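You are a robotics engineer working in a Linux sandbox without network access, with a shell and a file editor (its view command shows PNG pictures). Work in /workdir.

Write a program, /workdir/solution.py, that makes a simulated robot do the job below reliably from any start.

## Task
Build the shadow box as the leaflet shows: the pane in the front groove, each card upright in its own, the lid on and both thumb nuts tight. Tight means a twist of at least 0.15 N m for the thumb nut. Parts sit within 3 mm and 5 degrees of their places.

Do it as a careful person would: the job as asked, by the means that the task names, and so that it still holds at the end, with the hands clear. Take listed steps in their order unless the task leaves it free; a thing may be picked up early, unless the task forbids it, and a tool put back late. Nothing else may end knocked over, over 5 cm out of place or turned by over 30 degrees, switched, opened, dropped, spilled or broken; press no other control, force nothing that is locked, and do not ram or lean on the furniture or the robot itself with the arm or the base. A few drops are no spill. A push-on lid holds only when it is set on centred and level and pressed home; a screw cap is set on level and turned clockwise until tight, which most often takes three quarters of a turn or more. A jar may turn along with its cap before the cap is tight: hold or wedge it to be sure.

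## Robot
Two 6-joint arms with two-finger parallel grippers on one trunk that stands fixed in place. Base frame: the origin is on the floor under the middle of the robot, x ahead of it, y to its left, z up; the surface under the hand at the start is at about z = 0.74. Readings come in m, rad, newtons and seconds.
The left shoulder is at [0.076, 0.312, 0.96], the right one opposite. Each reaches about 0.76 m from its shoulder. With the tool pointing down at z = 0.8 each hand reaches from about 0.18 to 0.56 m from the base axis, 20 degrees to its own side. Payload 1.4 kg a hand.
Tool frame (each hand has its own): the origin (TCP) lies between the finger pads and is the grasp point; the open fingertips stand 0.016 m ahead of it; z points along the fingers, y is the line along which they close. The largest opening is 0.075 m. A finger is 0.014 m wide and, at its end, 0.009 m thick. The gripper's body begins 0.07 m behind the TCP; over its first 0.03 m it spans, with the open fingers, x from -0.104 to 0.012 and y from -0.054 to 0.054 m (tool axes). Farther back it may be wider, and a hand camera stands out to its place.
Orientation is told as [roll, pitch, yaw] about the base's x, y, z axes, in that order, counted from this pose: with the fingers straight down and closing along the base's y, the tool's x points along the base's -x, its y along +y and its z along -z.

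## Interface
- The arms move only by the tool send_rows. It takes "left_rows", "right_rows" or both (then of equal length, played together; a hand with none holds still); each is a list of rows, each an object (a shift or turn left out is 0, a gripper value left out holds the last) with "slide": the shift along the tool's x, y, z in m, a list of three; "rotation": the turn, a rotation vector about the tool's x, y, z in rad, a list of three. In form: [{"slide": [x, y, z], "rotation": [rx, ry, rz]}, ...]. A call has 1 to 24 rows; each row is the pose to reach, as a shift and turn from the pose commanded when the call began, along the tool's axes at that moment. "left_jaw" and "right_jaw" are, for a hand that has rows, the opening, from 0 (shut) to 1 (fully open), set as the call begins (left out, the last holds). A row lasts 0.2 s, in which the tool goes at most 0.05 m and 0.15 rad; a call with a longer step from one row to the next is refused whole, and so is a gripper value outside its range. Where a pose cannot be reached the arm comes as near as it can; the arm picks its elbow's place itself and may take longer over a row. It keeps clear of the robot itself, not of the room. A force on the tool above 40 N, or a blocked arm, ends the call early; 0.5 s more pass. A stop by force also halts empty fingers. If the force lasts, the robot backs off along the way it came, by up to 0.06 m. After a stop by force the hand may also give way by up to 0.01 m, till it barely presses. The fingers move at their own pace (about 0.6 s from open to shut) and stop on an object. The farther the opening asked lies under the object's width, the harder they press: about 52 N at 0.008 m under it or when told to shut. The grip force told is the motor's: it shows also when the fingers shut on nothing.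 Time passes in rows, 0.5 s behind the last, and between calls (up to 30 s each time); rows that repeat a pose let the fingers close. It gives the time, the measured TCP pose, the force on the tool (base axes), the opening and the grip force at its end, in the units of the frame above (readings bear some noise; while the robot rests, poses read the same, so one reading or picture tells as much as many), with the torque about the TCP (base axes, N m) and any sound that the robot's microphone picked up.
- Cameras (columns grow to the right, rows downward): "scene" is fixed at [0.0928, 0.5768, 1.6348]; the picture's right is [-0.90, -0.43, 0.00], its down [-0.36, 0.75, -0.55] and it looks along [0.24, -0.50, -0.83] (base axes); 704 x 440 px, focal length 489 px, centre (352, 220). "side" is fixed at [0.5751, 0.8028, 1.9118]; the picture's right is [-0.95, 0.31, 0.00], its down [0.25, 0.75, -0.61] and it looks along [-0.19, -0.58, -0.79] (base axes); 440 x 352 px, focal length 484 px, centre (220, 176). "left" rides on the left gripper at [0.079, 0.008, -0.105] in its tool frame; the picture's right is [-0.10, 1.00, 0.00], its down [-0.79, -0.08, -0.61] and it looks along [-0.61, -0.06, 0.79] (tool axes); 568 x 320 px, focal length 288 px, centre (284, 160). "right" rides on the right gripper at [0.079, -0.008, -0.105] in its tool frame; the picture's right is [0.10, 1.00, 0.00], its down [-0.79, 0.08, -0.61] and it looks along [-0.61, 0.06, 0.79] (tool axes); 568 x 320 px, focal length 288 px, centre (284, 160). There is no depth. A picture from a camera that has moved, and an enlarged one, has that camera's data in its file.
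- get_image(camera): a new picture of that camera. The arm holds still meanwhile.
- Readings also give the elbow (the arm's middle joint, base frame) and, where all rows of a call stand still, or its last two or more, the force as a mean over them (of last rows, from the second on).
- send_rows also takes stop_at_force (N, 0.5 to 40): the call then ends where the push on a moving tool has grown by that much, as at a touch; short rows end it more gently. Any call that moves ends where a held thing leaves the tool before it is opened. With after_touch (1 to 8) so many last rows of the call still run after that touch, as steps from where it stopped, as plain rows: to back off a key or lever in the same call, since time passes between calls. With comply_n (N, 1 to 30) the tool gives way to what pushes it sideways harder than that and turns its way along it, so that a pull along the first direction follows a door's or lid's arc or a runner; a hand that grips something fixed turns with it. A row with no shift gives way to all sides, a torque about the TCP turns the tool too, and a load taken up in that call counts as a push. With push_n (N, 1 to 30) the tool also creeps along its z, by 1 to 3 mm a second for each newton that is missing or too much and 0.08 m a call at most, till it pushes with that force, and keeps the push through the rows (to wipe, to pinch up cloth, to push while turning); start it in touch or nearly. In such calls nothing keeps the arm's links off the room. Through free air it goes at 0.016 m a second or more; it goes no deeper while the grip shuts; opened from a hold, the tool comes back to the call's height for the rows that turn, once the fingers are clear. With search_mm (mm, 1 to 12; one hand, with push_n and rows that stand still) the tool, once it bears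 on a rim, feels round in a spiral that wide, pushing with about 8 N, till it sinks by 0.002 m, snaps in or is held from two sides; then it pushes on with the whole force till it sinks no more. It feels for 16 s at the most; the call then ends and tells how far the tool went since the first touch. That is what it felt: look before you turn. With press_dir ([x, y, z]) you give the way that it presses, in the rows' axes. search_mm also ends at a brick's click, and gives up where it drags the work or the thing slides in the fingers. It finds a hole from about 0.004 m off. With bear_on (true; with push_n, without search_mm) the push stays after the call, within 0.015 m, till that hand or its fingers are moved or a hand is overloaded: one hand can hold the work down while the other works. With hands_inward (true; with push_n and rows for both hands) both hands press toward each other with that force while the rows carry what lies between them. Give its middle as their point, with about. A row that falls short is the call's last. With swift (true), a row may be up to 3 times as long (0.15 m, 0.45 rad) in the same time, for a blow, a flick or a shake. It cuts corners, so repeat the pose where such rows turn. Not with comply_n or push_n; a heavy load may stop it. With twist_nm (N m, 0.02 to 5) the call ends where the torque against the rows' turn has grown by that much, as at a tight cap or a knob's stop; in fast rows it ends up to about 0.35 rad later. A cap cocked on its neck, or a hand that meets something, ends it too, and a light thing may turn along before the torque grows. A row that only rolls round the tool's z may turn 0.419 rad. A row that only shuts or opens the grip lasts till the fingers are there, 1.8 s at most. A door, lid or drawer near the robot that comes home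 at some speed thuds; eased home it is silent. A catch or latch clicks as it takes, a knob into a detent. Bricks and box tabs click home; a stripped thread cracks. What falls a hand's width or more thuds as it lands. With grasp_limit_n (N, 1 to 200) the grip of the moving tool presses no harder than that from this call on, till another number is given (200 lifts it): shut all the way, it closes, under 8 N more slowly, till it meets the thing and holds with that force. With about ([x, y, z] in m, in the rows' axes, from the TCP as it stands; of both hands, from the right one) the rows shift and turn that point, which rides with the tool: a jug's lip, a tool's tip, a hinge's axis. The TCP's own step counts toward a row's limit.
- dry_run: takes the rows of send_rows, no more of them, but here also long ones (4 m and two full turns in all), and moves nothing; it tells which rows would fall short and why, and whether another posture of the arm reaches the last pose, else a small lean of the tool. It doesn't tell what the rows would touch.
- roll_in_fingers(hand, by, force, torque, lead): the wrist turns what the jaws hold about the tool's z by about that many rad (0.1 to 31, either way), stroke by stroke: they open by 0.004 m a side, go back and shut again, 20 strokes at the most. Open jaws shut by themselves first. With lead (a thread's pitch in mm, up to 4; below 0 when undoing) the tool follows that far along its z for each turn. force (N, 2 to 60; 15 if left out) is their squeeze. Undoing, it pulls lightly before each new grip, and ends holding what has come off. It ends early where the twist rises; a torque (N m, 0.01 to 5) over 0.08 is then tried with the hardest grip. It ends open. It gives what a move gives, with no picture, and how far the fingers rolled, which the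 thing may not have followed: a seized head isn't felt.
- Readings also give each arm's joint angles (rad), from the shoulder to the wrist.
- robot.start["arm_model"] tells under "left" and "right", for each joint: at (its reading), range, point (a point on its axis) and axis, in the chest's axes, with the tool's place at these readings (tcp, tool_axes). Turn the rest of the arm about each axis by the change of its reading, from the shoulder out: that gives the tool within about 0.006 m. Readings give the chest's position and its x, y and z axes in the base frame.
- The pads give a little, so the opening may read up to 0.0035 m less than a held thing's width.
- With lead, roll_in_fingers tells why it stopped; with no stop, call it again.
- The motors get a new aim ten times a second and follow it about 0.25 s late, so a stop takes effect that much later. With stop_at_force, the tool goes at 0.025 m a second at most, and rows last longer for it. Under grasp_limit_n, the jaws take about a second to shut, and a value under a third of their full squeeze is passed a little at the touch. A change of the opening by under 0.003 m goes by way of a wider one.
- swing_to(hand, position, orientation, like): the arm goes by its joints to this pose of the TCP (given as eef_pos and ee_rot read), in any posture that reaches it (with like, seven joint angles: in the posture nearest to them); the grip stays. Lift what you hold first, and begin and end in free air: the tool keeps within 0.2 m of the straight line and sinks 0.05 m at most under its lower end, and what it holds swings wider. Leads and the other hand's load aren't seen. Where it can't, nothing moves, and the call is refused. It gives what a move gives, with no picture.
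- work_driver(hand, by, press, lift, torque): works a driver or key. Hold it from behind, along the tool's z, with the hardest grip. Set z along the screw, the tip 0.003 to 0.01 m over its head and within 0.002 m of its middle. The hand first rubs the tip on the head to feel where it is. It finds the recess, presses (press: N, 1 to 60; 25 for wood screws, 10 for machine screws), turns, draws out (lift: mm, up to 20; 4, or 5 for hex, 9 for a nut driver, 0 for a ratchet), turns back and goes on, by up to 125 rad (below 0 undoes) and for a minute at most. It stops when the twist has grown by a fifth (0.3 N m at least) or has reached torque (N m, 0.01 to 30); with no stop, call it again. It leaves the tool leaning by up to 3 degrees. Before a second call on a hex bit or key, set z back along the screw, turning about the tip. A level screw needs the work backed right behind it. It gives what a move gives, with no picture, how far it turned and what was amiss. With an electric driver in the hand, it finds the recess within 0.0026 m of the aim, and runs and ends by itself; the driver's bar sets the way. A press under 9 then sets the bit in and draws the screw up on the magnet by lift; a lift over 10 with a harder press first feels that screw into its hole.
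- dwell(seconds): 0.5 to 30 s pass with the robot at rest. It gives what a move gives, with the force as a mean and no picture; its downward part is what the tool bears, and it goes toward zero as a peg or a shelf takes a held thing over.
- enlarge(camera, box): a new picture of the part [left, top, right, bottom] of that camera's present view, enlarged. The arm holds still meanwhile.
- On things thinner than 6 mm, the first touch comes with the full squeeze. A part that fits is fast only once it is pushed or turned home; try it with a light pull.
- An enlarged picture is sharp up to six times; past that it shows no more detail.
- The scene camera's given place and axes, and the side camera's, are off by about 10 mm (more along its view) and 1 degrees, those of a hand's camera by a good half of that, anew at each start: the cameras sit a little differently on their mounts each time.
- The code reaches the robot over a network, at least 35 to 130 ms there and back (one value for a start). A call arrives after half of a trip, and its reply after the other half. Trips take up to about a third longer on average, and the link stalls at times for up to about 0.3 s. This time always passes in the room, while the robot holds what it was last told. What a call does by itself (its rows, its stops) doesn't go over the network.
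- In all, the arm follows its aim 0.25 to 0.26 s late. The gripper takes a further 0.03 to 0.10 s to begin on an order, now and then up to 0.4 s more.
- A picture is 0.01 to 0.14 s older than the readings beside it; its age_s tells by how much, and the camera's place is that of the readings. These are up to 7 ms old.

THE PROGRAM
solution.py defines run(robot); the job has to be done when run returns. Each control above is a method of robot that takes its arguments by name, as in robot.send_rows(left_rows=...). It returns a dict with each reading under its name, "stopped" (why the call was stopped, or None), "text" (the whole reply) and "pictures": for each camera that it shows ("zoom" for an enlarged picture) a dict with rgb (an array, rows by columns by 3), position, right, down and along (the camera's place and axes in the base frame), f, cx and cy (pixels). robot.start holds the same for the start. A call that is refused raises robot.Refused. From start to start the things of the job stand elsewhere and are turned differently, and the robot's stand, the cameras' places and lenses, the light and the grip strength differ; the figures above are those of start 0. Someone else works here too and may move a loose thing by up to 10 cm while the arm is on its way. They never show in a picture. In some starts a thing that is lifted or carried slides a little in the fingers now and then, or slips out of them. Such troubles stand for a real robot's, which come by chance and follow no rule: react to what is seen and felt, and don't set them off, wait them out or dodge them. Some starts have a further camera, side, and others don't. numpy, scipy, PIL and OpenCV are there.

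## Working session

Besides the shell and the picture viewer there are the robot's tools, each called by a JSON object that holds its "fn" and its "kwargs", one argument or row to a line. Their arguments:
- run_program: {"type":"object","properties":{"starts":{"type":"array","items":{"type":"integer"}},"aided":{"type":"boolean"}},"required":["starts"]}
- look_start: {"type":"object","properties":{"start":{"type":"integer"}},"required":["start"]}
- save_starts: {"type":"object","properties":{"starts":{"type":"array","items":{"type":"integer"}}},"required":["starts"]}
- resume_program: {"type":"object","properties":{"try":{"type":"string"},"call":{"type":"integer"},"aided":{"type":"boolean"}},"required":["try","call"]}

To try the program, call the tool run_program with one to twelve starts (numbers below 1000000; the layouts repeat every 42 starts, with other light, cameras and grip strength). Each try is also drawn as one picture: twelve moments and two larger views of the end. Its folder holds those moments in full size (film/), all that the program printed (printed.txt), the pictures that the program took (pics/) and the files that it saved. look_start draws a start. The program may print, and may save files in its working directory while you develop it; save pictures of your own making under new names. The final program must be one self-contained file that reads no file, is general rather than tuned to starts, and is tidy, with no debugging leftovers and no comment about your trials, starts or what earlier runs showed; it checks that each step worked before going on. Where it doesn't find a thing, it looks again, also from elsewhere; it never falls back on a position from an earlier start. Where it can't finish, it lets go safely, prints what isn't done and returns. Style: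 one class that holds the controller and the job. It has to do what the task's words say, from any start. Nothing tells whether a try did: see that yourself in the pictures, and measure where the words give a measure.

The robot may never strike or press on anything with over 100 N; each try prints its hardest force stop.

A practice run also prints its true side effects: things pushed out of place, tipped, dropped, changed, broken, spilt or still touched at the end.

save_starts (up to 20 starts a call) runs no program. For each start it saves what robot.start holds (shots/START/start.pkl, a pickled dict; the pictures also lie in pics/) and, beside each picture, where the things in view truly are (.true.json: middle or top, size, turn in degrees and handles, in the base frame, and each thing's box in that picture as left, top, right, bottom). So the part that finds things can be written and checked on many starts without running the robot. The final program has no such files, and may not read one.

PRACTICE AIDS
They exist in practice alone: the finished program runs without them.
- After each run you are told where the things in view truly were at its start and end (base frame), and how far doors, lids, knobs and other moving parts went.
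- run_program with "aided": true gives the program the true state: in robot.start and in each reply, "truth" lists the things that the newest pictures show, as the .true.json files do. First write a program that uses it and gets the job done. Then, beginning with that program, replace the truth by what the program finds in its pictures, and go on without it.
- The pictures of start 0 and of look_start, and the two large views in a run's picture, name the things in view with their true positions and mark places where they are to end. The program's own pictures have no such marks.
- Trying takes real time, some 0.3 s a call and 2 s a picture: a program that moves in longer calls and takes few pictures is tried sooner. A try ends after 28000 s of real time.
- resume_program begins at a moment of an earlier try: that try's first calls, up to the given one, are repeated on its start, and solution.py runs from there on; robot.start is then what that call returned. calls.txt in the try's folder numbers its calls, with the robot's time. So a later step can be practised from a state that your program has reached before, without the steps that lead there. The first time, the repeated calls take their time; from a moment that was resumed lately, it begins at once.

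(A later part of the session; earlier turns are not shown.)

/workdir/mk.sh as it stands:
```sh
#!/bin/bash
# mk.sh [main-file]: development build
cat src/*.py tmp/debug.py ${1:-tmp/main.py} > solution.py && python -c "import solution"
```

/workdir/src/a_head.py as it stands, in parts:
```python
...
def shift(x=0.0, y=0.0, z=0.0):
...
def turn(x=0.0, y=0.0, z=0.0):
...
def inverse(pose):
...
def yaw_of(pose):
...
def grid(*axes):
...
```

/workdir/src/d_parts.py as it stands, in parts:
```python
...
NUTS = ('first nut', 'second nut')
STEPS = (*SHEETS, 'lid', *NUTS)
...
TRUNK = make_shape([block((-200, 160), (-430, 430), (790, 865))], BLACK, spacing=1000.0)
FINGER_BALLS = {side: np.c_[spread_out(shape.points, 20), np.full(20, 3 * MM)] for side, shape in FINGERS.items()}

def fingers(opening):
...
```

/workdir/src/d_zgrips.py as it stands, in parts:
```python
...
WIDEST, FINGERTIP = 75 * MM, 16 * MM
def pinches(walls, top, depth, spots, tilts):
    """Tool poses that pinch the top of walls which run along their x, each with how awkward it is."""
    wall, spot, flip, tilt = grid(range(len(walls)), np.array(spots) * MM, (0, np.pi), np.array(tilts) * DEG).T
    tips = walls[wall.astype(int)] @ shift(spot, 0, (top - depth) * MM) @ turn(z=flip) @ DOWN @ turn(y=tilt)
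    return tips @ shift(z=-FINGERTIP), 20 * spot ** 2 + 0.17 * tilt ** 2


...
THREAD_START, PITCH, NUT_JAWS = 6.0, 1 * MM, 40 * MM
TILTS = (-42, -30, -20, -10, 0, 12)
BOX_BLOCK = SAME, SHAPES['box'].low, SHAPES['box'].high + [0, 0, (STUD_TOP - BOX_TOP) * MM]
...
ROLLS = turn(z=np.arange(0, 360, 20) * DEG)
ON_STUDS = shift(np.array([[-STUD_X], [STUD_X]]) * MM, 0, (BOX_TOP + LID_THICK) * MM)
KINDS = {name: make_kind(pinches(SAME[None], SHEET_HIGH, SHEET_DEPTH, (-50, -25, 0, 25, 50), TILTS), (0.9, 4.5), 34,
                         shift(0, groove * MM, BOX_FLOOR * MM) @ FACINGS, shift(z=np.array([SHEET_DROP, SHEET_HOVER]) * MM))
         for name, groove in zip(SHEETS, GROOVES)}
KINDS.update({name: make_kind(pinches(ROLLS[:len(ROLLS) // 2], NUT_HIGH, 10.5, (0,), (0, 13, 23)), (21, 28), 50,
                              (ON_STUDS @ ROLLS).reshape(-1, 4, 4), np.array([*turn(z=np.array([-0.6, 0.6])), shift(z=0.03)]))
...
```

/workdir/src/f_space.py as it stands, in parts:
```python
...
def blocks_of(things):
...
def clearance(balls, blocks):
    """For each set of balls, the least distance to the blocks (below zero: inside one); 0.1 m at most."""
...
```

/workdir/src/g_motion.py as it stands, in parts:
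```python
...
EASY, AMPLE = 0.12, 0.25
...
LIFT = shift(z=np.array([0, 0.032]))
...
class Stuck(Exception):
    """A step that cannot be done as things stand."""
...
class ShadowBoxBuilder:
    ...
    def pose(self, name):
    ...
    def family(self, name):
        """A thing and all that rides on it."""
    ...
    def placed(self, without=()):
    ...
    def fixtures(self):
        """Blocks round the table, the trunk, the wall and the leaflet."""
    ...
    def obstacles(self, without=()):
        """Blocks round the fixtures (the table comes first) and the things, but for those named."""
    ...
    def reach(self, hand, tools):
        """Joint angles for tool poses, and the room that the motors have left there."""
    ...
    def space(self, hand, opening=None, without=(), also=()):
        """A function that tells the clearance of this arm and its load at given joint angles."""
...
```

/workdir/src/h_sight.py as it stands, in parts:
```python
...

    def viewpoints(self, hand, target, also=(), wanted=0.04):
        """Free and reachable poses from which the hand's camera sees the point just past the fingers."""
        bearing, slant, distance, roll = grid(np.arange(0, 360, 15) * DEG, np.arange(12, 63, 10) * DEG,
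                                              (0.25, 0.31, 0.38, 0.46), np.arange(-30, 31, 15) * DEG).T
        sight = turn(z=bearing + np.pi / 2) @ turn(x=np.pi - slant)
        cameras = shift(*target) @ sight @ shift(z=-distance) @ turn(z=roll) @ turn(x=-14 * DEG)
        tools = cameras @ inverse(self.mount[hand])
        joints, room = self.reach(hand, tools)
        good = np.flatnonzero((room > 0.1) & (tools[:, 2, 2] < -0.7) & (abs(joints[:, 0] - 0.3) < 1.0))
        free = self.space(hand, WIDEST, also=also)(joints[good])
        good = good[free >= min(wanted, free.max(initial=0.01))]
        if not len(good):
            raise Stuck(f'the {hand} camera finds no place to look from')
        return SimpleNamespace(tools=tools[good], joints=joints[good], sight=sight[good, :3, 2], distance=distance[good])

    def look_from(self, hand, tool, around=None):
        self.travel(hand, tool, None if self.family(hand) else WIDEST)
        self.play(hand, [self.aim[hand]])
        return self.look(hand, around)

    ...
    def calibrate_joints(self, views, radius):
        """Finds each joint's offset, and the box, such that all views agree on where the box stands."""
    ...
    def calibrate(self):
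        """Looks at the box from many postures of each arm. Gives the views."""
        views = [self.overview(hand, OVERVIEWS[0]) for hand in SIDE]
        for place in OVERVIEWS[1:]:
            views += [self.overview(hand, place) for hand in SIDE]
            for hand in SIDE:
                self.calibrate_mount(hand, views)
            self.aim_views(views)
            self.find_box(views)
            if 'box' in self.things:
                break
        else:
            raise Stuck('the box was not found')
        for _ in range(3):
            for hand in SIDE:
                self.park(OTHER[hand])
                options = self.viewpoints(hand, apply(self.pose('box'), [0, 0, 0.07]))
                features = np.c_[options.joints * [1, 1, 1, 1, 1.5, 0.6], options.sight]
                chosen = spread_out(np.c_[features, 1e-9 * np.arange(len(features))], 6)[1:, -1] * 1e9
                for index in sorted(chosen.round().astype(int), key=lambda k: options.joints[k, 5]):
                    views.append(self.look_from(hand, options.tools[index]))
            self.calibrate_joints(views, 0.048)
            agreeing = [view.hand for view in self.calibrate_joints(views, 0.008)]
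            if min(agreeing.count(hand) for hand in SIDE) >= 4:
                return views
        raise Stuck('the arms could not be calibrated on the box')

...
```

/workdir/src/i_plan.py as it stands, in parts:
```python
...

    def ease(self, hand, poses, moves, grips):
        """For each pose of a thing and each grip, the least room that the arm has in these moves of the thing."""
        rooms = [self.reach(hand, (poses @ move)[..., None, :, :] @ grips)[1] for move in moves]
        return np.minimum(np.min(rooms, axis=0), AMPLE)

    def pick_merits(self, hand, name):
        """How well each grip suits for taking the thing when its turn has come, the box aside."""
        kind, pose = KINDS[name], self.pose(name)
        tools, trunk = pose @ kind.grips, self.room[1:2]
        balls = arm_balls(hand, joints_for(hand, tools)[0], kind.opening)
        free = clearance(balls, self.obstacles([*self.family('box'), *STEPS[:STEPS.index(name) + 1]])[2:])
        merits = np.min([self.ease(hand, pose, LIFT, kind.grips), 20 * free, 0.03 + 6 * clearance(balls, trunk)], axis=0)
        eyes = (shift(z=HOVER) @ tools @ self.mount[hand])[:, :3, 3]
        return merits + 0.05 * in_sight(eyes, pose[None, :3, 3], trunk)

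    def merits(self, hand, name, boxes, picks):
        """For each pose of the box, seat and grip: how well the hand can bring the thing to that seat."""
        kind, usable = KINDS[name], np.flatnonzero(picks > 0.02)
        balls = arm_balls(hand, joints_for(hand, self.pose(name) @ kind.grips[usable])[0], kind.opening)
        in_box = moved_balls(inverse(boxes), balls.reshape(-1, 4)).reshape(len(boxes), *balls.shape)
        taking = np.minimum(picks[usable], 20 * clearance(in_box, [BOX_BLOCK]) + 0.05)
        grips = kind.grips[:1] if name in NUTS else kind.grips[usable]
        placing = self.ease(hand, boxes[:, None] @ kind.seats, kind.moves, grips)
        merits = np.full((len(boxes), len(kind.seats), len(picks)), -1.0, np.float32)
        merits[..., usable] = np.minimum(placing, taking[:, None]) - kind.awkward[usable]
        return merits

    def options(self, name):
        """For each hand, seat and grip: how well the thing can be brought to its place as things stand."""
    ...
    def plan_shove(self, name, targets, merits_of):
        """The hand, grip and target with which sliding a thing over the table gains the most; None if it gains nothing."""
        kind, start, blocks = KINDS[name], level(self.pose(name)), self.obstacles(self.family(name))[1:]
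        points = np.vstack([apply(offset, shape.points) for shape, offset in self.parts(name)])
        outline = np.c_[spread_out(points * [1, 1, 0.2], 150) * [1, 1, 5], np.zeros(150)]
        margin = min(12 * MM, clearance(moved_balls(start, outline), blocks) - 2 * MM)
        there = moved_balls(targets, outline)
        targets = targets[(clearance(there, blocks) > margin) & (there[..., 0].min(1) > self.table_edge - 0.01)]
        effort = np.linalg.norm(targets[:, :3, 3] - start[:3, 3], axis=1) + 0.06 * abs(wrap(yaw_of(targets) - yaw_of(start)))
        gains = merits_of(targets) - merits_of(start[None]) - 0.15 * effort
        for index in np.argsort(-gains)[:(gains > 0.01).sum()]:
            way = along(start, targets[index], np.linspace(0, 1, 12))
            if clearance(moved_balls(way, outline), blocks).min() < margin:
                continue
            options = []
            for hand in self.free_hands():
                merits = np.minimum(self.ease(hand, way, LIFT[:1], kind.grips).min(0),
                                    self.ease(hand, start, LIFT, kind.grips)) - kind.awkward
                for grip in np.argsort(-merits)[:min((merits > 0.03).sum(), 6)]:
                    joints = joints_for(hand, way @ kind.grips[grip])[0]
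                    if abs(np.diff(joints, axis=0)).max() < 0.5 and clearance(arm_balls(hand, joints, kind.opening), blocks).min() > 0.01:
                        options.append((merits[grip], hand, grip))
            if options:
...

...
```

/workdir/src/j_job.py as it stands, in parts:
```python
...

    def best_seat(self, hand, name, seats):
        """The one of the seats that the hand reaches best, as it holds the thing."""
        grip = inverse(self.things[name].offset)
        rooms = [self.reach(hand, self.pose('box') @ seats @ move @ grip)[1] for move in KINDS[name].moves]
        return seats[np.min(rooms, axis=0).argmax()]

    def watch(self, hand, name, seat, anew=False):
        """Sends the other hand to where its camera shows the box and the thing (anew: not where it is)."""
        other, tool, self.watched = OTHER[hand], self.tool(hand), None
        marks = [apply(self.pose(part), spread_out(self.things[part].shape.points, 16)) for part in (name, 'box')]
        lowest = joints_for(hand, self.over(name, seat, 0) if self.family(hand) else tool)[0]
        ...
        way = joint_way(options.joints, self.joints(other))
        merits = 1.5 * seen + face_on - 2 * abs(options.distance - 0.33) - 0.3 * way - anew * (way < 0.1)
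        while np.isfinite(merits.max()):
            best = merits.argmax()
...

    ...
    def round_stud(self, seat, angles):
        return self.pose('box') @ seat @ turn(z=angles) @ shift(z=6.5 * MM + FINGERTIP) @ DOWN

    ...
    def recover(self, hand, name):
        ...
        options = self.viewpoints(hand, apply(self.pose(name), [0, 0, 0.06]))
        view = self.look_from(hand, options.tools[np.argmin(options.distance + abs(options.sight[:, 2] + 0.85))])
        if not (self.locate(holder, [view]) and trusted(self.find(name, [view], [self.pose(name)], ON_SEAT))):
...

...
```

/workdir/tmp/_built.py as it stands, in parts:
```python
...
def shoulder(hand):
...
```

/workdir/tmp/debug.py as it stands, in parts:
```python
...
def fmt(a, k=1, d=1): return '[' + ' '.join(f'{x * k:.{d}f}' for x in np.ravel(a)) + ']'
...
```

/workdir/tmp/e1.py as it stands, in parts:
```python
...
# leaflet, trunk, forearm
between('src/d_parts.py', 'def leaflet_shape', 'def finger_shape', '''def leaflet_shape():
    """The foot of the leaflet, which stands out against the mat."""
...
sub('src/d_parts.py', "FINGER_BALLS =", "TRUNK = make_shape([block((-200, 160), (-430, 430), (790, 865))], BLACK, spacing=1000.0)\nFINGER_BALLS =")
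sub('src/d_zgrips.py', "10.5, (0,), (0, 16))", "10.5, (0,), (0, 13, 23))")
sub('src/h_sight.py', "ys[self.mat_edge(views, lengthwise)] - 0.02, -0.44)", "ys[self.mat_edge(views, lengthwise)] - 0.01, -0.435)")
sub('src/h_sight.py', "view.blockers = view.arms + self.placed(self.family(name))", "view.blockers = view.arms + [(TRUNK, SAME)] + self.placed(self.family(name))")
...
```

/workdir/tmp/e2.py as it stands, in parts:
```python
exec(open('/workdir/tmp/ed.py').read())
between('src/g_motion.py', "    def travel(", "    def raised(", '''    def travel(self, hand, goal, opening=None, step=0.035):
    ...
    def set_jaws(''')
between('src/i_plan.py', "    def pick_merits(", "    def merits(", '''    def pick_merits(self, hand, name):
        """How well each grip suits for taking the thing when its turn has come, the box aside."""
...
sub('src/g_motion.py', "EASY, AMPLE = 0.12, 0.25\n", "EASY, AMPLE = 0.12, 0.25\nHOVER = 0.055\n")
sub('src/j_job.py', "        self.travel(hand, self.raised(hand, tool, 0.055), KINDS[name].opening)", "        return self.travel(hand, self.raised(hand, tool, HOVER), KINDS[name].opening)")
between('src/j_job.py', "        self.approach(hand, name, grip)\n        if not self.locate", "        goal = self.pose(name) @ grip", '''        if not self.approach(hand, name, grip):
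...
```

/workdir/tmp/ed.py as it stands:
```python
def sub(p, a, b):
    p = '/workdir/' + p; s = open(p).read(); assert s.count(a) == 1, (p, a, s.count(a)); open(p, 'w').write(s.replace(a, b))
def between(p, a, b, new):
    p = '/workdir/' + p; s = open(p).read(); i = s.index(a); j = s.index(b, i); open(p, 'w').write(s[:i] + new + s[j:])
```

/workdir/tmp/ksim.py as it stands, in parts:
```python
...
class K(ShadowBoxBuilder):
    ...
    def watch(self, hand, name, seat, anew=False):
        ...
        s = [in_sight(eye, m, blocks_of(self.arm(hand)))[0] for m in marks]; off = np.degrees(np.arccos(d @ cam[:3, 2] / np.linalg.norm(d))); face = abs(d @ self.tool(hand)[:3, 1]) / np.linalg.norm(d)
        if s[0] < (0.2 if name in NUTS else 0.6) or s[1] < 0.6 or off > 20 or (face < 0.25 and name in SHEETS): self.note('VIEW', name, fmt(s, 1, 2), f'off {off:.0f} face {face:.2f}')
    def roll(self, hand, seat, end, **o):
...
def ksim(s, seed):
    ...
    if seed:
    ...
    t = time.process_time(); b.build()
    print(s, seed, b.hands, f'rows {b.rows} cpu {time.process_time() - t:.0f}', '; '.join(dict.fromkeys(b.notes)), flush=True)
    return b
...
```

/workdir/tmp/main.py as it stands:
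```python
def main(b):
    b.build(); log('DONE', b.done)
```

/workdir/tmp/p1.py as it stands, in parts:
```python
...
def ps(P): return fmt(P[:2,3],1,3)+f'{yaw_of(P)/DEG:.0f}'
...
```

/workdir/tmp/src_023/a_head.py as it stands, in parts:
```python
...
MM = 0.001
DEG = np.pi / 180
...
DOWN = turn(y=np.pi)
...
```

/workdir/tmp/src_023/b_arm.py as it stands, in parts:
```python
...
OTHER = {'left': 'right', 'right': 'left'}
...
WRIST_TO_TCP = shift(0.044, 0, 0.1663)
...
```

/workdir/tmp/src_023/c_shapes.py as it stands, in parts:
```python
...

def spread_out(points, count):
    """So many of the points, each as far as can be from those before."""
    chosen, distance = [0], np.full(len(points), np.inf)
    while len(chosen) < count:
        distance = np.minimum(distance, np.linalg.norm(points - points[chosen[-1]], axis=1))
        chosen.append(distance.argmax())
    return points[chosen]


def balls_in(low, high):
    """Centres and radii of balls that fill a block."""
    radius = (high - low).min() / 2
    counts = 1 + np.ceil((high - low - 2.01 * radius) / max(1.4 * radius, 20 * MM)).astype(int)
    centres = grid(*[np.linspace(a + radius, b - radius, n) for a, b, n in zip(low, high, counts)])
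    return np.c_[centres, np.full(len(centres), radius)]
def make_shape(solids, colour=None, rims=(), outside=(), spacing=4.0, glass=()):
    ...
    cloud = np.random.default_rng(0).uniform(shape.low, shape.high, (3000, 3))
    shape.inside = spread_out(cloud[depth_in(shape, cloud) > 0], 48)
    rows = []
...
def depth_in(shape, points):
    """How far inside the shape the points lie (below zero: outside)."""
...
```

```bash
cd /workdir && cat > tmp/q6.py <<'E'
exec(open('/workdir/tmp/ksim.py').read())
old = K.viewpoints
def vp(self, hand, target, also=(), wanted=0.04):
    try: r = old(self, hand, target, also, wanted); n = len(r.tools)
    except Stuck: n = 0
    if n < 12:
        bearing, slant, distance, roll = grid(np.arange(0, 360, 15) * DEG, np.arange(12, 63, 10) * DEG, (0.25, 0.31, 0.38, 0.46, 0.55), np.arange(-90, 91, 15) * DEG).T
        sight = turn(z=bearing + np.pi / 2) @ turn(x=np.pi - slant)
        tools = shift(*target) @ sight @ shift(z=-distance) @ turn(z=roll) @ turn(x=-14 * DEG) @ inverse(self.mount[hand])
        joints, room = self.reach(hand, tools); g = np.flatnonzero(room > 0.1); free = self.space(hand, WIDEST, also=also)(joints[g]); g = g[free > 0.025]
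        print('  ', self.step, hand, n, 'box', ps(self.pose('box')), 'worker', fmt(self.joints(OTHER[hand]), 1, 2), 'wide', len(g), 'down', (tools[g, 2, 2] < -0.7).sum(), 'roll30', (abs(roll[g]) < .55).sum(), 'd<.5', (distance[g] < .5).sum(), 'q0ok', (abs(joints[g, 0] - .3) < 1).sum())
        for k in g[::max(1, len(g) // 6)]: print('       ', fmt([bearing[k], slant[k], roll[k]], 1 / DEG, 0), distance[k], fmt(tools[k, :3, 3], 1, 2), f'{tools[k, 2, 2]:.2f}', fmt(joints[k], 1, 2))
    if not n: raise Stuck('x')
    return r
K.viewpoints = vp
for s in map(int, sys.argv[1:]): ksim(s, 0)
E
export OMP_NUM_THREADS=1 OPENBLAS_NUM_THREADS=1; (python tmp/q6.py 14 13 8 > tmp/k1.txt &); python tmp/q6.py 17 3 > tmp/k2.txt; sleep 15; cut -c1-220 tmp/k1.txt tmp/k2.txt | head -90
```

```text
   backing right 0 box [0.300 -0.120]150 worker [1.19 0.69 0.87 1.15 1.88 0.60] wide 0 down 0 roll30 0 d<.5 0 q0ok 0
Stopped: x. Not done: backing, sky, mountain, hill, village, fir, snow, pane, lid, first nut, second nut.
14 0 *l rows 161 cpu 19 
   snow right 11 box [0.380 -0.080]-30 worker [0.97 0.64 0.96 1.06 1.79 0.39] wide 56 down 31 roll30 13 d<.5 56 q0ok 53
        [15 52 30] 0.38 [0.20 -0.15 1.05] -0.84 [0.64 -0.66 2.09 1.14 1.57 0.91]
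        [15 62 -15] 0.38 [0.17 -0.14 1.02] -0.77 [1.37 -0.45 2.08 1.28 2.22 0.92]
        [30 52 60] 0.38 [0.22 -0.21 1.04] -0.72 [-0.20 -0.58 2.19 1.24 0.86 0.36]
        [45 62 75] 0.31 [0.28 -0.22 0.96] -0.52 [-0.32 -0.07 2.30 0.93 0.55 0.05]
        [60 52 -60] 0.38 [0.25 -0.24 1.04] -0.72 [0.49 -0.93 2.32 0.98 1.55 -1.33]
        [60 62 -60] 0.38 [0.24 -0.26 1.00] -0.61 [0.03 -1.19 2.55 0.94 1.13 -1.57]
        [75 62 -15] 0.38 [0.31 -0.29 1.02] -0.77 [-0.24 -0.25 1.95 1.29 0.90 -1.60]
   second nut left 0 box [0.380 -0.080]-30 worker [1.09 0.53 1.48 1.29 1.94 -1.15] wide 9 down 5 roll30 2 d<.5 6 q0ok 3
        [285 52 60] 0.55 [0.23 0.25 1.13] -0.72 [0.09 -0.77 1.85 1.43 1.11 -1.85]
        [330 42 -75] 0.55 [0.12 0.11 1.18] -0.75 [0.94 -0.66 1.67 1.42 1.43 1.72]
        [330 52 -90] 0.46 [0.13 0.10 1.06] -0.56 [1.02 -1.16 2.48 0.85 1.56 1.97]
        [330 52 -60] 0.55 [0.08 0.13 1.13] -0.72 [1.58 -0.84 1.89 1.40 1.93 1.90]
        [330 62 -75] 0.46 [0.11 0.11 1.02] -0.52 [1.41 -1.34 2.62 0.87 1.92 1.87]
        [330 62 -60] 0.46 [0.11 0.11 1.03] -0.61 [1.35 -1.14 2.49 0.91 1.86 1.62]
        [330 62 -45] 0.46 [0.11 0.10 1.03] -0.68 [1.40 -0.95 2.35 0.98 1.91 1.45]
        [330 62 -30] 0.46 [0.11 0.10 1.04] -0.74 [1.48 -0.76 2.21 1.07 1.99 1.32]
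        [330 62 -15] 0.46 [0.11 0.09 1.04] -0.77 [1.57 -0.58 2.07 1.17 2.08 1.22]
Stopped: x. Not done: second nut.
13 0 *lrlrlrlrlr-0r23 rows 1211 cpu 34 
   backing left 4 box [0.280 -0.060]-15 worker [1.28 0.22 1.60 1.30 2.30 1.53] wide 12 down 5 roll30 4 d<.5 12 q0ok 11
        [255 62 15] 0.38 [0.33 0.17 1.02] -0.77 [0.23 -0.03 1.75 1.31 0.89 -1.68]
        [270 52 45] 0.46 [0.26 0.21 1.09] -0.79 [0.24 -0.57 1.88 1.35 1.09 -1.76]
        [270 62 -45] 0.31 [0.31 0.11 0.98] -0.68 [0.31 0.30 1.65 1.29 0.76 -0.59]
        [285 52 90] 0.46 [0.19 0.21 1.08] -0.56 [1.75 -1.18 2.32 1.30 2.31 -1.11]
        [285 62 -60] 0.38 [0.25 0.18 1.00] -0.61 [0.02 0.03 1.94 1.38 0.67 -0.45]
        [285 62 45] 0.46 [0.19 0.23 1.05] -0.68 [0.25 -1.07 2.25 1.26 1.11 -1.41]
   sky left 6 box [0.280 -0.060]-15 worker [1.17 0.18 1.62 1.31 1.78 -1.71] wide 17 down 10 roll30 7 d<.5 17 q0ok 13
        [255 62 15] 0.38 [0.33 0.16 1.02] -0.77 [0.25 -0.03 1.76 1.29 0.89 -1.65]
        [270 52 45] 0.46 [0.26 0.20 1.09] -0.79 [0.29 -0.57 1.89 1.33 1.11 -1.72]
        [285 52 75] 0.46 [0.19 0.20 1.08] -0.64 [1.44 -1.04 2.21 1.21 2.06 -1.08]
        [285 62 -60] 0.38 [0.25 0.17 1.00] -0.61 [0.05 0.02 1.96 1.36 0.67 -0.41]
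        [285 62 15] 0.46 [0.20 0.22 1.05] -0.77 [0.14 -0.71 2.04 1.39 1.01 -1.15]
        [285 62 45] 0.46 [0.19 0.22 1.05] -0.68 [0.41 -1.09 2.26 1.21 1.21 -1.28]
        [315 52 -60] 0.46 [0.12 0.15 1.09] -0.72 [0.32 -0.80 2.06 1.39 0.96 0.67]
        [315 62 -30] 0.46 [0.10 0.17 1.05] -0.74 [1.07 -1.03 2.19 1.24 1.56 0.80]
        [330 52 -60] 0.46 [0.08 0.11 1.09] -0.72 [1.57 -0.88 2.11 1.22 1.92 1.90]
   mountain right 2 box [0.280 -0.060]-15 worker [1.03 0.41 1.26 1.21 1.81 0.73] wide 14 down 5 roll30 2 d<.5 14 q0ok 14
        [30 42 60] 0.38 [0.16 -0.15 1.07] -0.81 [0.38 -0.71 2.06 1.32 1.14 0.97]
        [30 42 90] 0.38 [0.15 -0.16 1.06] -0.68 [-0.01 -0.95 2.30 1.34 0.85 1.15]
        [30 52 90] 0.31 [0.17 -0.15 0.99] -0.56 [0.06 -1.15 2.74 0.86 0.82 1.28]
        [30 62 75] 0.31 [0.16 -0.15 0.97] -0.52 [0.02 -1.28 2.81 0.87 0.78 0.99]
        [45 52 90] 0.31 [0.20 -0.17 0.99] -0.56 [-0.18 -0.53 2.54 1.00 0.60 0.57]
        [60 62 75] 0.31 [0.23 -0.20 0.97] -0.52 [-0.22 -0.08 2.30 1.19 0.57 -0.24]
        [75 62 -30] 0.38 [0.21 -0.25 1.02] -0.74 [-0.09 -0.84 2.27 1.32 0.93 -1.57]
   village right 1 box [0.280 -0.060]-15 worker [1.07 0.49 1.15 1.26 1.82 0.78] wide 6 down 2 roll30 0 d<.5 6 q0ok 6
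        [30 42 75] 0.38 [0.15 -0.17 1.06] -0.75 [0.06 -0.83 2.20 1.38 0.94 0.92]
        [30 52 90] 0.31 [0.17 -0.16 0.98] -0.56 [-0.10 -1.12 2.74 0.97 0.72 1.10]
        [30 52 60] 0.38 [0.13 -0.18 1.04] -0.72 [0.02 -1.00 2.30 1.38 0.93 0.63]
        [30 62 60] 0.31 [0.16 -0.16 0.97] -0.61 [0.14 -1.20 2.71 0.91 0.94 0.80]
        [30 62 75] 0.31 [0.16 -0.17 0.96] -0.52 [-0.18 -1.22 2.80 1.00 0.66 0.75]
        [30 62 90] 0.31 [0.15 -0.17 0.95] -0.43 [-0.47 -1.15 2.89 1.16 0.46 0.58]
   snow right 0 box [0.280 -0.060]-15 worker [1.11 0.58 1.00 1.32 1.83 0.81] wide 3 down 1 roll30 0 d<.5 3 q0ok 3
        [30 62 60] 0.31 [0.16 -0.17 0.97] -0.61 [-0.05 -1.17 2.67 1.03 0.82 0.62]
        [30 62 75] 0.31 [0.15 -0.18 0.96] -0.52 [-0.40 -1.09 2.75 1.19 0.57 0.41]
        [75 52 -60] 0.38 [0.20 -0.25 1.04] -0.72 [0.21 -1.11 2.30 1.28 1.18 -1.75]
Stopped: x. Not done: snow, pane, lid, first nut, second nut.
17 0 *rrlrlrl rows 772 cpu 30 FIX sky right travel<travel 11; FIX sky right slide<settle 11; FIX sky right slide<grasp 11; FIX sky right set_jaws<grasp 11; FIX sky right slide<rise 11; FIX village right travel<travel 19
   first nut left 6 box [0.440 -0.100]-45 worker [0.94 0.61 1.36 1.24 1.97 -1.40] wide 46 down 21 roll30 14 d<.5 21 q0ok 37
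        [285 52 45] 0.55 [0.31 0.23 1.14] -0.79 [0.18 -0.41 1.62 1.37 1.19 -1.57]
        [300 52 75] 0.55 [0.22 0.20 1.12] -0.65 [1.21 -0.82 2.01 1.22 2.08 -1.06]
        [300 62 30] 0.55 [0.22 0.24 1.08] -0.74 [0.32 -0.82 2.02 1.25 1.29 -0.94]
        [315 62 -15] 0.46 [0.22 0.13 1.04] -0.77 [0.62 -0.58 2.10 0.97 1.36 0.20]
        [330 52 -90] 0.55 [0.14 0.12 1.12] -0.56 [0.63 -1.07 2.22 1.06 1.24 1.74]
        [330 62 -45] 0.46 [0.18 0.09 1.03] -0.68 [0.86 -0.80 2.34 0.78 1.53 1.08]
        [330 62 -60] 0.55 [0.11 0.14 1.07] -0.61 [1.19 -1.15 2.29 1.09 1.74 1.52]
3 0 **lrlrlrlrrr23r-0 rows 1331 cpu 29 VIEW first nut [0.00 0.81] off 14 face 0.23
```

```bash
cd /workdir && cat > tmp/e3.py <<'E'
exec(open('/workdir/tmp/ed.py').read())
between('src/h_sight.py', "    def viewpoints(", "    def look_from(", '''    def viewpoints(self, hand, target, also=(), wanted=0.04):
        """Free and reachable poses from which the hand's camera sees the point just past the fingers."""
        low, high = (0, 12 * DEG, 0.24, -90 * DEG, -22 * DEG), (360 * DEG, 68 * DEG, 0.54, 90 * DEG, 22 * DEG)
        bearing, slant, distance, roll, pan = np.random.default_rng(0).uniform(low, high, (40000, 5)).T
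        sight = turn(z=bearing + np.pi / 2) @ turn(x=np.pi - slant)
        cameras = shift(*target) @ sight @ shift(z=-distance) @ turn(z=roll) @ turn(x=-14 * DEG, y=pan)
        tools = cameras @ inverse(self.mount[hand])
        joints, room = self.reach(hand, tools)
        good = np.flatnonzero((room > 0.1) & (tools[:, 2, 2] < -0.4) & (joints[:, 1] > -1.0))
        free = self.space(hand, WIDEST, also=also)(joints[good])
        good = good[free >= min(wanted, np.sort(free)[-30:].min(initial=wanted).clip(0.012))][:1200]
        odd = np.square(pan / (22 * DEG)) + 3 * np.maximum(tools[:, 2, 2] + 0.7, 0) + np.maximum(abs(joints[:, 0] - 0.3) - 1, 0)
        return SimpleNamespace(tools=tools[good], joints=joints[good], sight=sight[good, :3, 2],
                               distance=distance[good], odd=odd[good])

''')
between('src/h_sight.py', "                features = np.c_[", "            self.calibrate_joints(views, 0.048)", '''                plain = np.argsort(options.odd + 10 * np.maximum(options.distance - 0.46, 0))[:250]
                features = np.c_[options.joints * [1, 1, 1, 1, 1.5, 0.6], options.sight][plain]
                for index in sorted(plain[spread_out(features, 6)[1:]], key=lambda k: options.joints[k, 5]):
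                    views.append(self.look_from(hand, options.tools[index]))
''')
between('src/c_shapes.py', "def spread_out(", "def balls_in(", '''def spread_out(points, count):
    """The indices of so many of the points, each as far as can be from those before."""
    chosen, distance = [0], np.full(len(points), np.inf)
    while len(chosen) < min(count, len(points)):
        distance = np.minimum(distance, np.linalg.norm(points - points[chosen[-1]], axis=1))
        chosen.append(distance.argmax())
    return chosen


def sparse(points, count):
    return points[spread_out(points, count)]


''')
sub('src/c_shapes.py', "spread_out(cloud[depth_in(shape, cloud) > 0], 48)", "sparse(cloud[depth_in(shape, cloud) > 0], 48)")
sub('src/d_parts.py', "spread_out(shape.points, 20)", "sparse(shape.points, 20)")
sub('src/i_plan.py', "np.c_[spread_out(points * [1, 1, 0.2], 150) * [1, 1, 5], np.zeros(150)]", "np.c_[points[spread_out(points * [1, 1, 0.2], 150)], np.zeros(150)]")
sub('src/j_job.py', "spread_out(self.things[part].shape.points, 16)", "sparse(self.things[part].shape.points, 16)")
sub('tmp/ksim.py', "spread_out(self.things[part].shape.points, 16)", "sparse(self.things[part].shape.points, 16)")
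sub('src/j_job.py', "- 2 * abs(options.distance - 0.33) - 0.3 * way - anew * (way < 0.1)", "- 2 * abs(options.distance - 0.33) - 0.3 * (way + options.odd) - anew * (way < 0.1)")
sub('src/j_job.py', "while np.isfinite(merits.max()):", "while np.isfinite(merits).any():")
sub('src/j_job.py', "np.argmin(options.distance + abs(options.sight[:, 2] + 0.85))", "np.argmin(options.odd + 3 * options.distance)")
sub('src/d_zgrips.py', "20 * spot ** 2 + 0.17 * tilt ** 2", "20 * spot ** 2 + 0.09 * (tilt / abs(tilt).max()) ** 2")
between('src/i_plan.py', "        free = clearance(balls, self.obstacles([*self.family('box')", "        eyes =", '''        things = blocks_of(self.placed(['leaflet', *self.family('box'), *STEPS[:STEPS.index(name) + 1]]))
        merits = np.min([self.ease(hand, pose, LIFT, kind.grips), 20 * clearance(balls, things),
                         10 * clearance(balls, self.fixtures()[2:]) - 0.04, 6 * clearance(balls, trunk) + 0.03], axis=0)
''')
between('src/i_plan.py', "        grips = kind.grips[:1] if", "        merits = np.full(", '''        seats = boxes[:, None] @ kind.seats
        if name in NUTS:
            by_tilt = self.ease(hand, seats, kind.moves, kind.grips[:len(NUT_TILTS)])
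            placing = np.minimum(by_tilt, by_tilt[..., :1])[..., usable % len(NUT_TILTS)]
        else:
            placing = self.ease(hand, seats, kind.moves, kind.grips[usable])
''')
sub('src/d_zgrips.py', "(0,), (0, 13, 23))", "(0,), NUT_TILTS)")
sub('src/d_zgrips.py', "TILTS = (-42, -30, -20, -10, 0, 12)", "TILTS, NUT_TILTS = (-42, -30, -20, -10, 0, 12), (0, 13, 23)")
between('src/j_job.py', "    def best_seat(", "    def watch(", '''    def best_seat(self, hand, name, seats):
        """The one of the seats that the hand reaches best as it holds the thing; at a nut it has to stand upright too."""
        grips = [inverse(self.things[name].offset)]
        if name in NUTS:
            grips.append(turn(z=yaw_of(grips[0] @ DOWN)) @ ON_NUT)
        rooms = [self.reach(hand, self.pose('box') @ seats @ move @ grip)[1] for move in KINDS[name].moves for grip in grips]
        return seats[np.min(rooms, axis=0).argmax()]

''')
sub('src/j_job.py', "turn(z=angles) @ shift(z=6.5 * MM + FINGERTIP) @ DOWN", "turn(z=angles) @ ON_NUT")
sub('src/d_zgrips.py', "ON_STUDS =", "ON_NUT = shift(z=6.5 * MM + FINGERTIP) @ DOWN\nON_STUDS =")
E
python tmp/e3.py; cat > tmp/kall.sh <<'E'
#!/bin/bash
export OMP_NUM_THREADS=1 OPENBLAS_NUM_THREADS=1; cd /workdir
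python tmp/ksim.py ${1:-0} 2 4 14 10 12 13 15 0 1 3 > tmp/k1.txt 2>&1 & sleep 3
python tmp/ksim.py ${1:-0} 5 6 7 8 9 11 16 17 18 19 > tmp/k2.txt 2>&1; wait
cat tmp/k1.txt tmp/k2.txt | sed -E 's/; (FIX|TRUNK|LIMIT) [a-z ]+ (slide<settle|set_jaws<grasp|slide<rise|set_jaws<release) -?[0-9.]+//g' | cut -c1-420
E
chmod +x tmp/kall.sh; tmp/kall.sh
```

```text
Still running in the background as job /tmp/bash_jobs.1000/8e3577ec21bc (pid 6046).
```

```bash
cat /tmp/bash_jobs.1000/8e3577ec21bc/stdout /tmp/bash_jobs.1000/8e3577ec21bc/stderr
```

```text
2 0 **lrlrrrlrrr-0r-0 rows 1331 cpu 50 
4 0 **lrlrlrlrlr-0l-0 rows 1324 cpu 77 
14 0 *lrlrrrlrlr23r13 rows 1423 cpu 90 FIX backing right travel<travel 19; FIX lid right travel<travel 20; VIEW lid [0.94 1.00] off 21 face 0.63; FIX first nut right travel<travel 14
10 0 *lrlrlrlrrr-0r-0 rows 1293 cpu 62 VIEW hill [1.00 1.00] off 20 face 0.87
12 0 *lrlrlrlrlr23r-0 rows 1318 cpu 72 ARM mountain left slide<lower 23; ARM mountain left slide<rise 23; ARM hill left travel<travel 18; VIEW fir [0.94 1.00] off 24 face 0.77; VIEW second nut [0.44 0.94] off 21 face 0.58
13 0 *lrlrlrlrlr-0r13 rows 1304 cpu 74 
15 0 *lrlrlrlrlr-0r-0 rows 1288 cpu 63 FIX sky right travel<travel 13; FIX sky right slide<grasp 13; FIX second nut right travel<travel 17; FIX second nut right slide<grasp 17; SHORT second nut 1.30
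0 0 *lrlrlrlrll-0r-0 rows 1300 cpu 73 TRUNK lid left slide<grasp 2; SHORT second nut 1.45
1 0 *lrlrlrlrlr-0r-0 rows 1410 cpu 62 
3 0 ***lrlrlrlrrr23r-0 rows 1435 cpu 69 
5 0 ***rrrrrrrrlr-0r-0 rows 1313 cpu 72 FIX backing right travel<travel 19; FIX backing right slide<grasp 19; FIX backing right slide<shove 19
6 0 *lrlrlrlrlr-0r-0 rows 1378 cpu 54 VIEW first nut [0.75 1.00] off 22 face 0.57
7 0 **lrlrlrlrlr-0r-0 rows 1365 cpu 85 
8 0 *lrlrrrlrrr13r-0 rows 1332 cpu 65 ARM hill right slide<lower 24; ARM hill right slide<rise 24
9 0 *lrlrlrlrlr13r-0 rows 1400 cpu 118 FIX snow right travel<travel 15
11 0 **lrlrlrlrll-0r-0 rows 1371 cpu 90 TRUNK lid left slide<grasp -1; THING first nut left travel<travel 4
16 0 lrlrlrlrrr-0r13 rows 1292 cpu 62 
17 0 *rrlrlrlrlr-0r13 rows 1290 cpu 70 TRUNK lid left slide<grasp 6; FIX lid right travel<travel 12
18 0 *lrlrrrlrlr13r13 rows 1262 cpu 60 
19 0 **lrlrlrlrlr13r-0 rows 1345 cpu 71 ARM hill right slide<lower 21; ARM hill right slide<rise 21; ARM village right travel<travel 13; ARM village left slide<lower 22; ARM village left slide<lower 23; ARM village left slide<rise 22; ARM fir left travel<travel 13
```

```bash
cd /workdir && cat > tmp/e4.py <<'E'
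exec(open('/workdir/tmp/ed.py').read())
between('src/i_plan.py', "    def ease(", "    def pick_merits(", '''    def ease(self, hand, poses, moves, grips):
        """For each pose of a thing and each grip, the least room that the arm has, and leaves the other, in these moves."""
        tools = [(poses @ move)[..., None, :, :] @ grips for move in moves]
        wrist = tools[-1][..., :2, :] @ inverse(WRIST_TO_TCP)[:, 3]
        apart = np.linalg.norm(wrist - shoulder(OTHER[hand])[:2, 3], axis=-1)
        return np.min([np.clip(2.5 * (apart - 0.27), 0.04, AMPLE), *(self.reach(hand, tool)[1] for tool in tools)], axis=0)

''')
sub('src/h_sight.py', ".clip(0.012))", ".clip(0.02))")
sub('tmp/ksim.py', "or off > 20 or", "or off > 27 or")
sub('tmp/ksim.py', "print(s, seed, b.hands,", "print(s, seed, b.hands, ps(b.pose('box')),")
E
python tmp/e4.py; tmp/kall.sh 1
```

```text
Still running in the background as job /tmp/bash_jobs.1000/03c09aba9f10 (pid 6148).
```

```bash
cat /tmp/bash_jobs.1000/03c09aba9f10/stdout /tmp/bash_jobs.1000/03c09aba9f10/stderr
```

```text
2 1 **lrlrrrlrrr-0r-0 [0.400 -0.180]-75 rows 1406 cpu 65 
4 1 **lrlrlrlrlr-0l-0 [0.440 -0.024]90 rows 1308 cpu 59 FIX backing right travel<travel 17
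14 1 *lrlrrrlrlr13r13 [0.340 -0.080]150 rows 1432 cpu 93 FIX first nut right travel<travel 18; TRUNK first nut right travel<travel 0; FIX first nut right slide<grasp 18; TRUNK first nut right slide<grasp -0
10 1 *lrlrlrlrlr-0r-0 [0.360 -0.100]-90 rows 1377 cpu 71 
12 1 *lrrrrrrrlr23r-0 [0.280 -0.060]-30 rows 1347 cpu 61 
13 1 *lrlrrrrrlr13r-0 [0.360 -0.080]-30 rows 1299 cpu 63 
15 1 **lrlrlrlrlr-0r-0 [0.380 -0.060]-30 rows 1352 cpu 57 FIX sky right travel<travel 13; FIX sky right slide<grasp 13; FIX second nut right travel<travel 18; FIX second nut right slide<grasp 18
0 1 *lrlrlrlrll-0r-0 [0.440 0.020]90 rows 1360 cpu 63 
1 1 *lrlrlrlrlr-0r-0 [0.380 -0.060]150 rows 1324 cpu 61 
3 1 **lrlrlrlrrr13r-0 [0.440 -0.100]-45 rows 1325 cpu 57 SHORT second nut 1.45
5 1 **lrlrlrlrlr-0r-0 [0.400 -0.100]-90 rows 1366 cpu 58 
6 1 *lrlrlrlrlr-0r-0 [0.380 -0.040]150 rows 1297 cpu 61 
7 1 **lrlrlrlrlr-0r13 [0.360 -0.060]150 rows 1331 cpu 66 
8 1 *lrlrrrrrrr13r-0 [0.360 -0.120]75 rows 1235 cpu 83 
9 1 *lrlrlrlrrr-0r-0 [0.360 -0.080]-75 rows 1346 cpu 64 
11 1 **lrlrlrlrll-0r-0 [0.420 0.020]-90 rows 1388 cpu 71 TRUNK lid left slide<grasp 2
16 1 rrrrlrlrrr-0r13 [0.296 -0.063]166 rows 1250 cpu 53 
17 1 *rrlrlrrrlr-0r13 [0.380 -0.080]-30 rows 1270 cpu 69 
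18 1 *lrlrrrrrlr-0r13 [0.320 -0.060]-30 rows 1326 cpu 47 
19 1 **lrlrlrlrlr13r-0 [0.319 -0.067]89 rows 1269 cpu 72 FIX snow right travel<travel 19
```

```bash
cd /workdir && ./mk.sh
```

```text
(no output)
```

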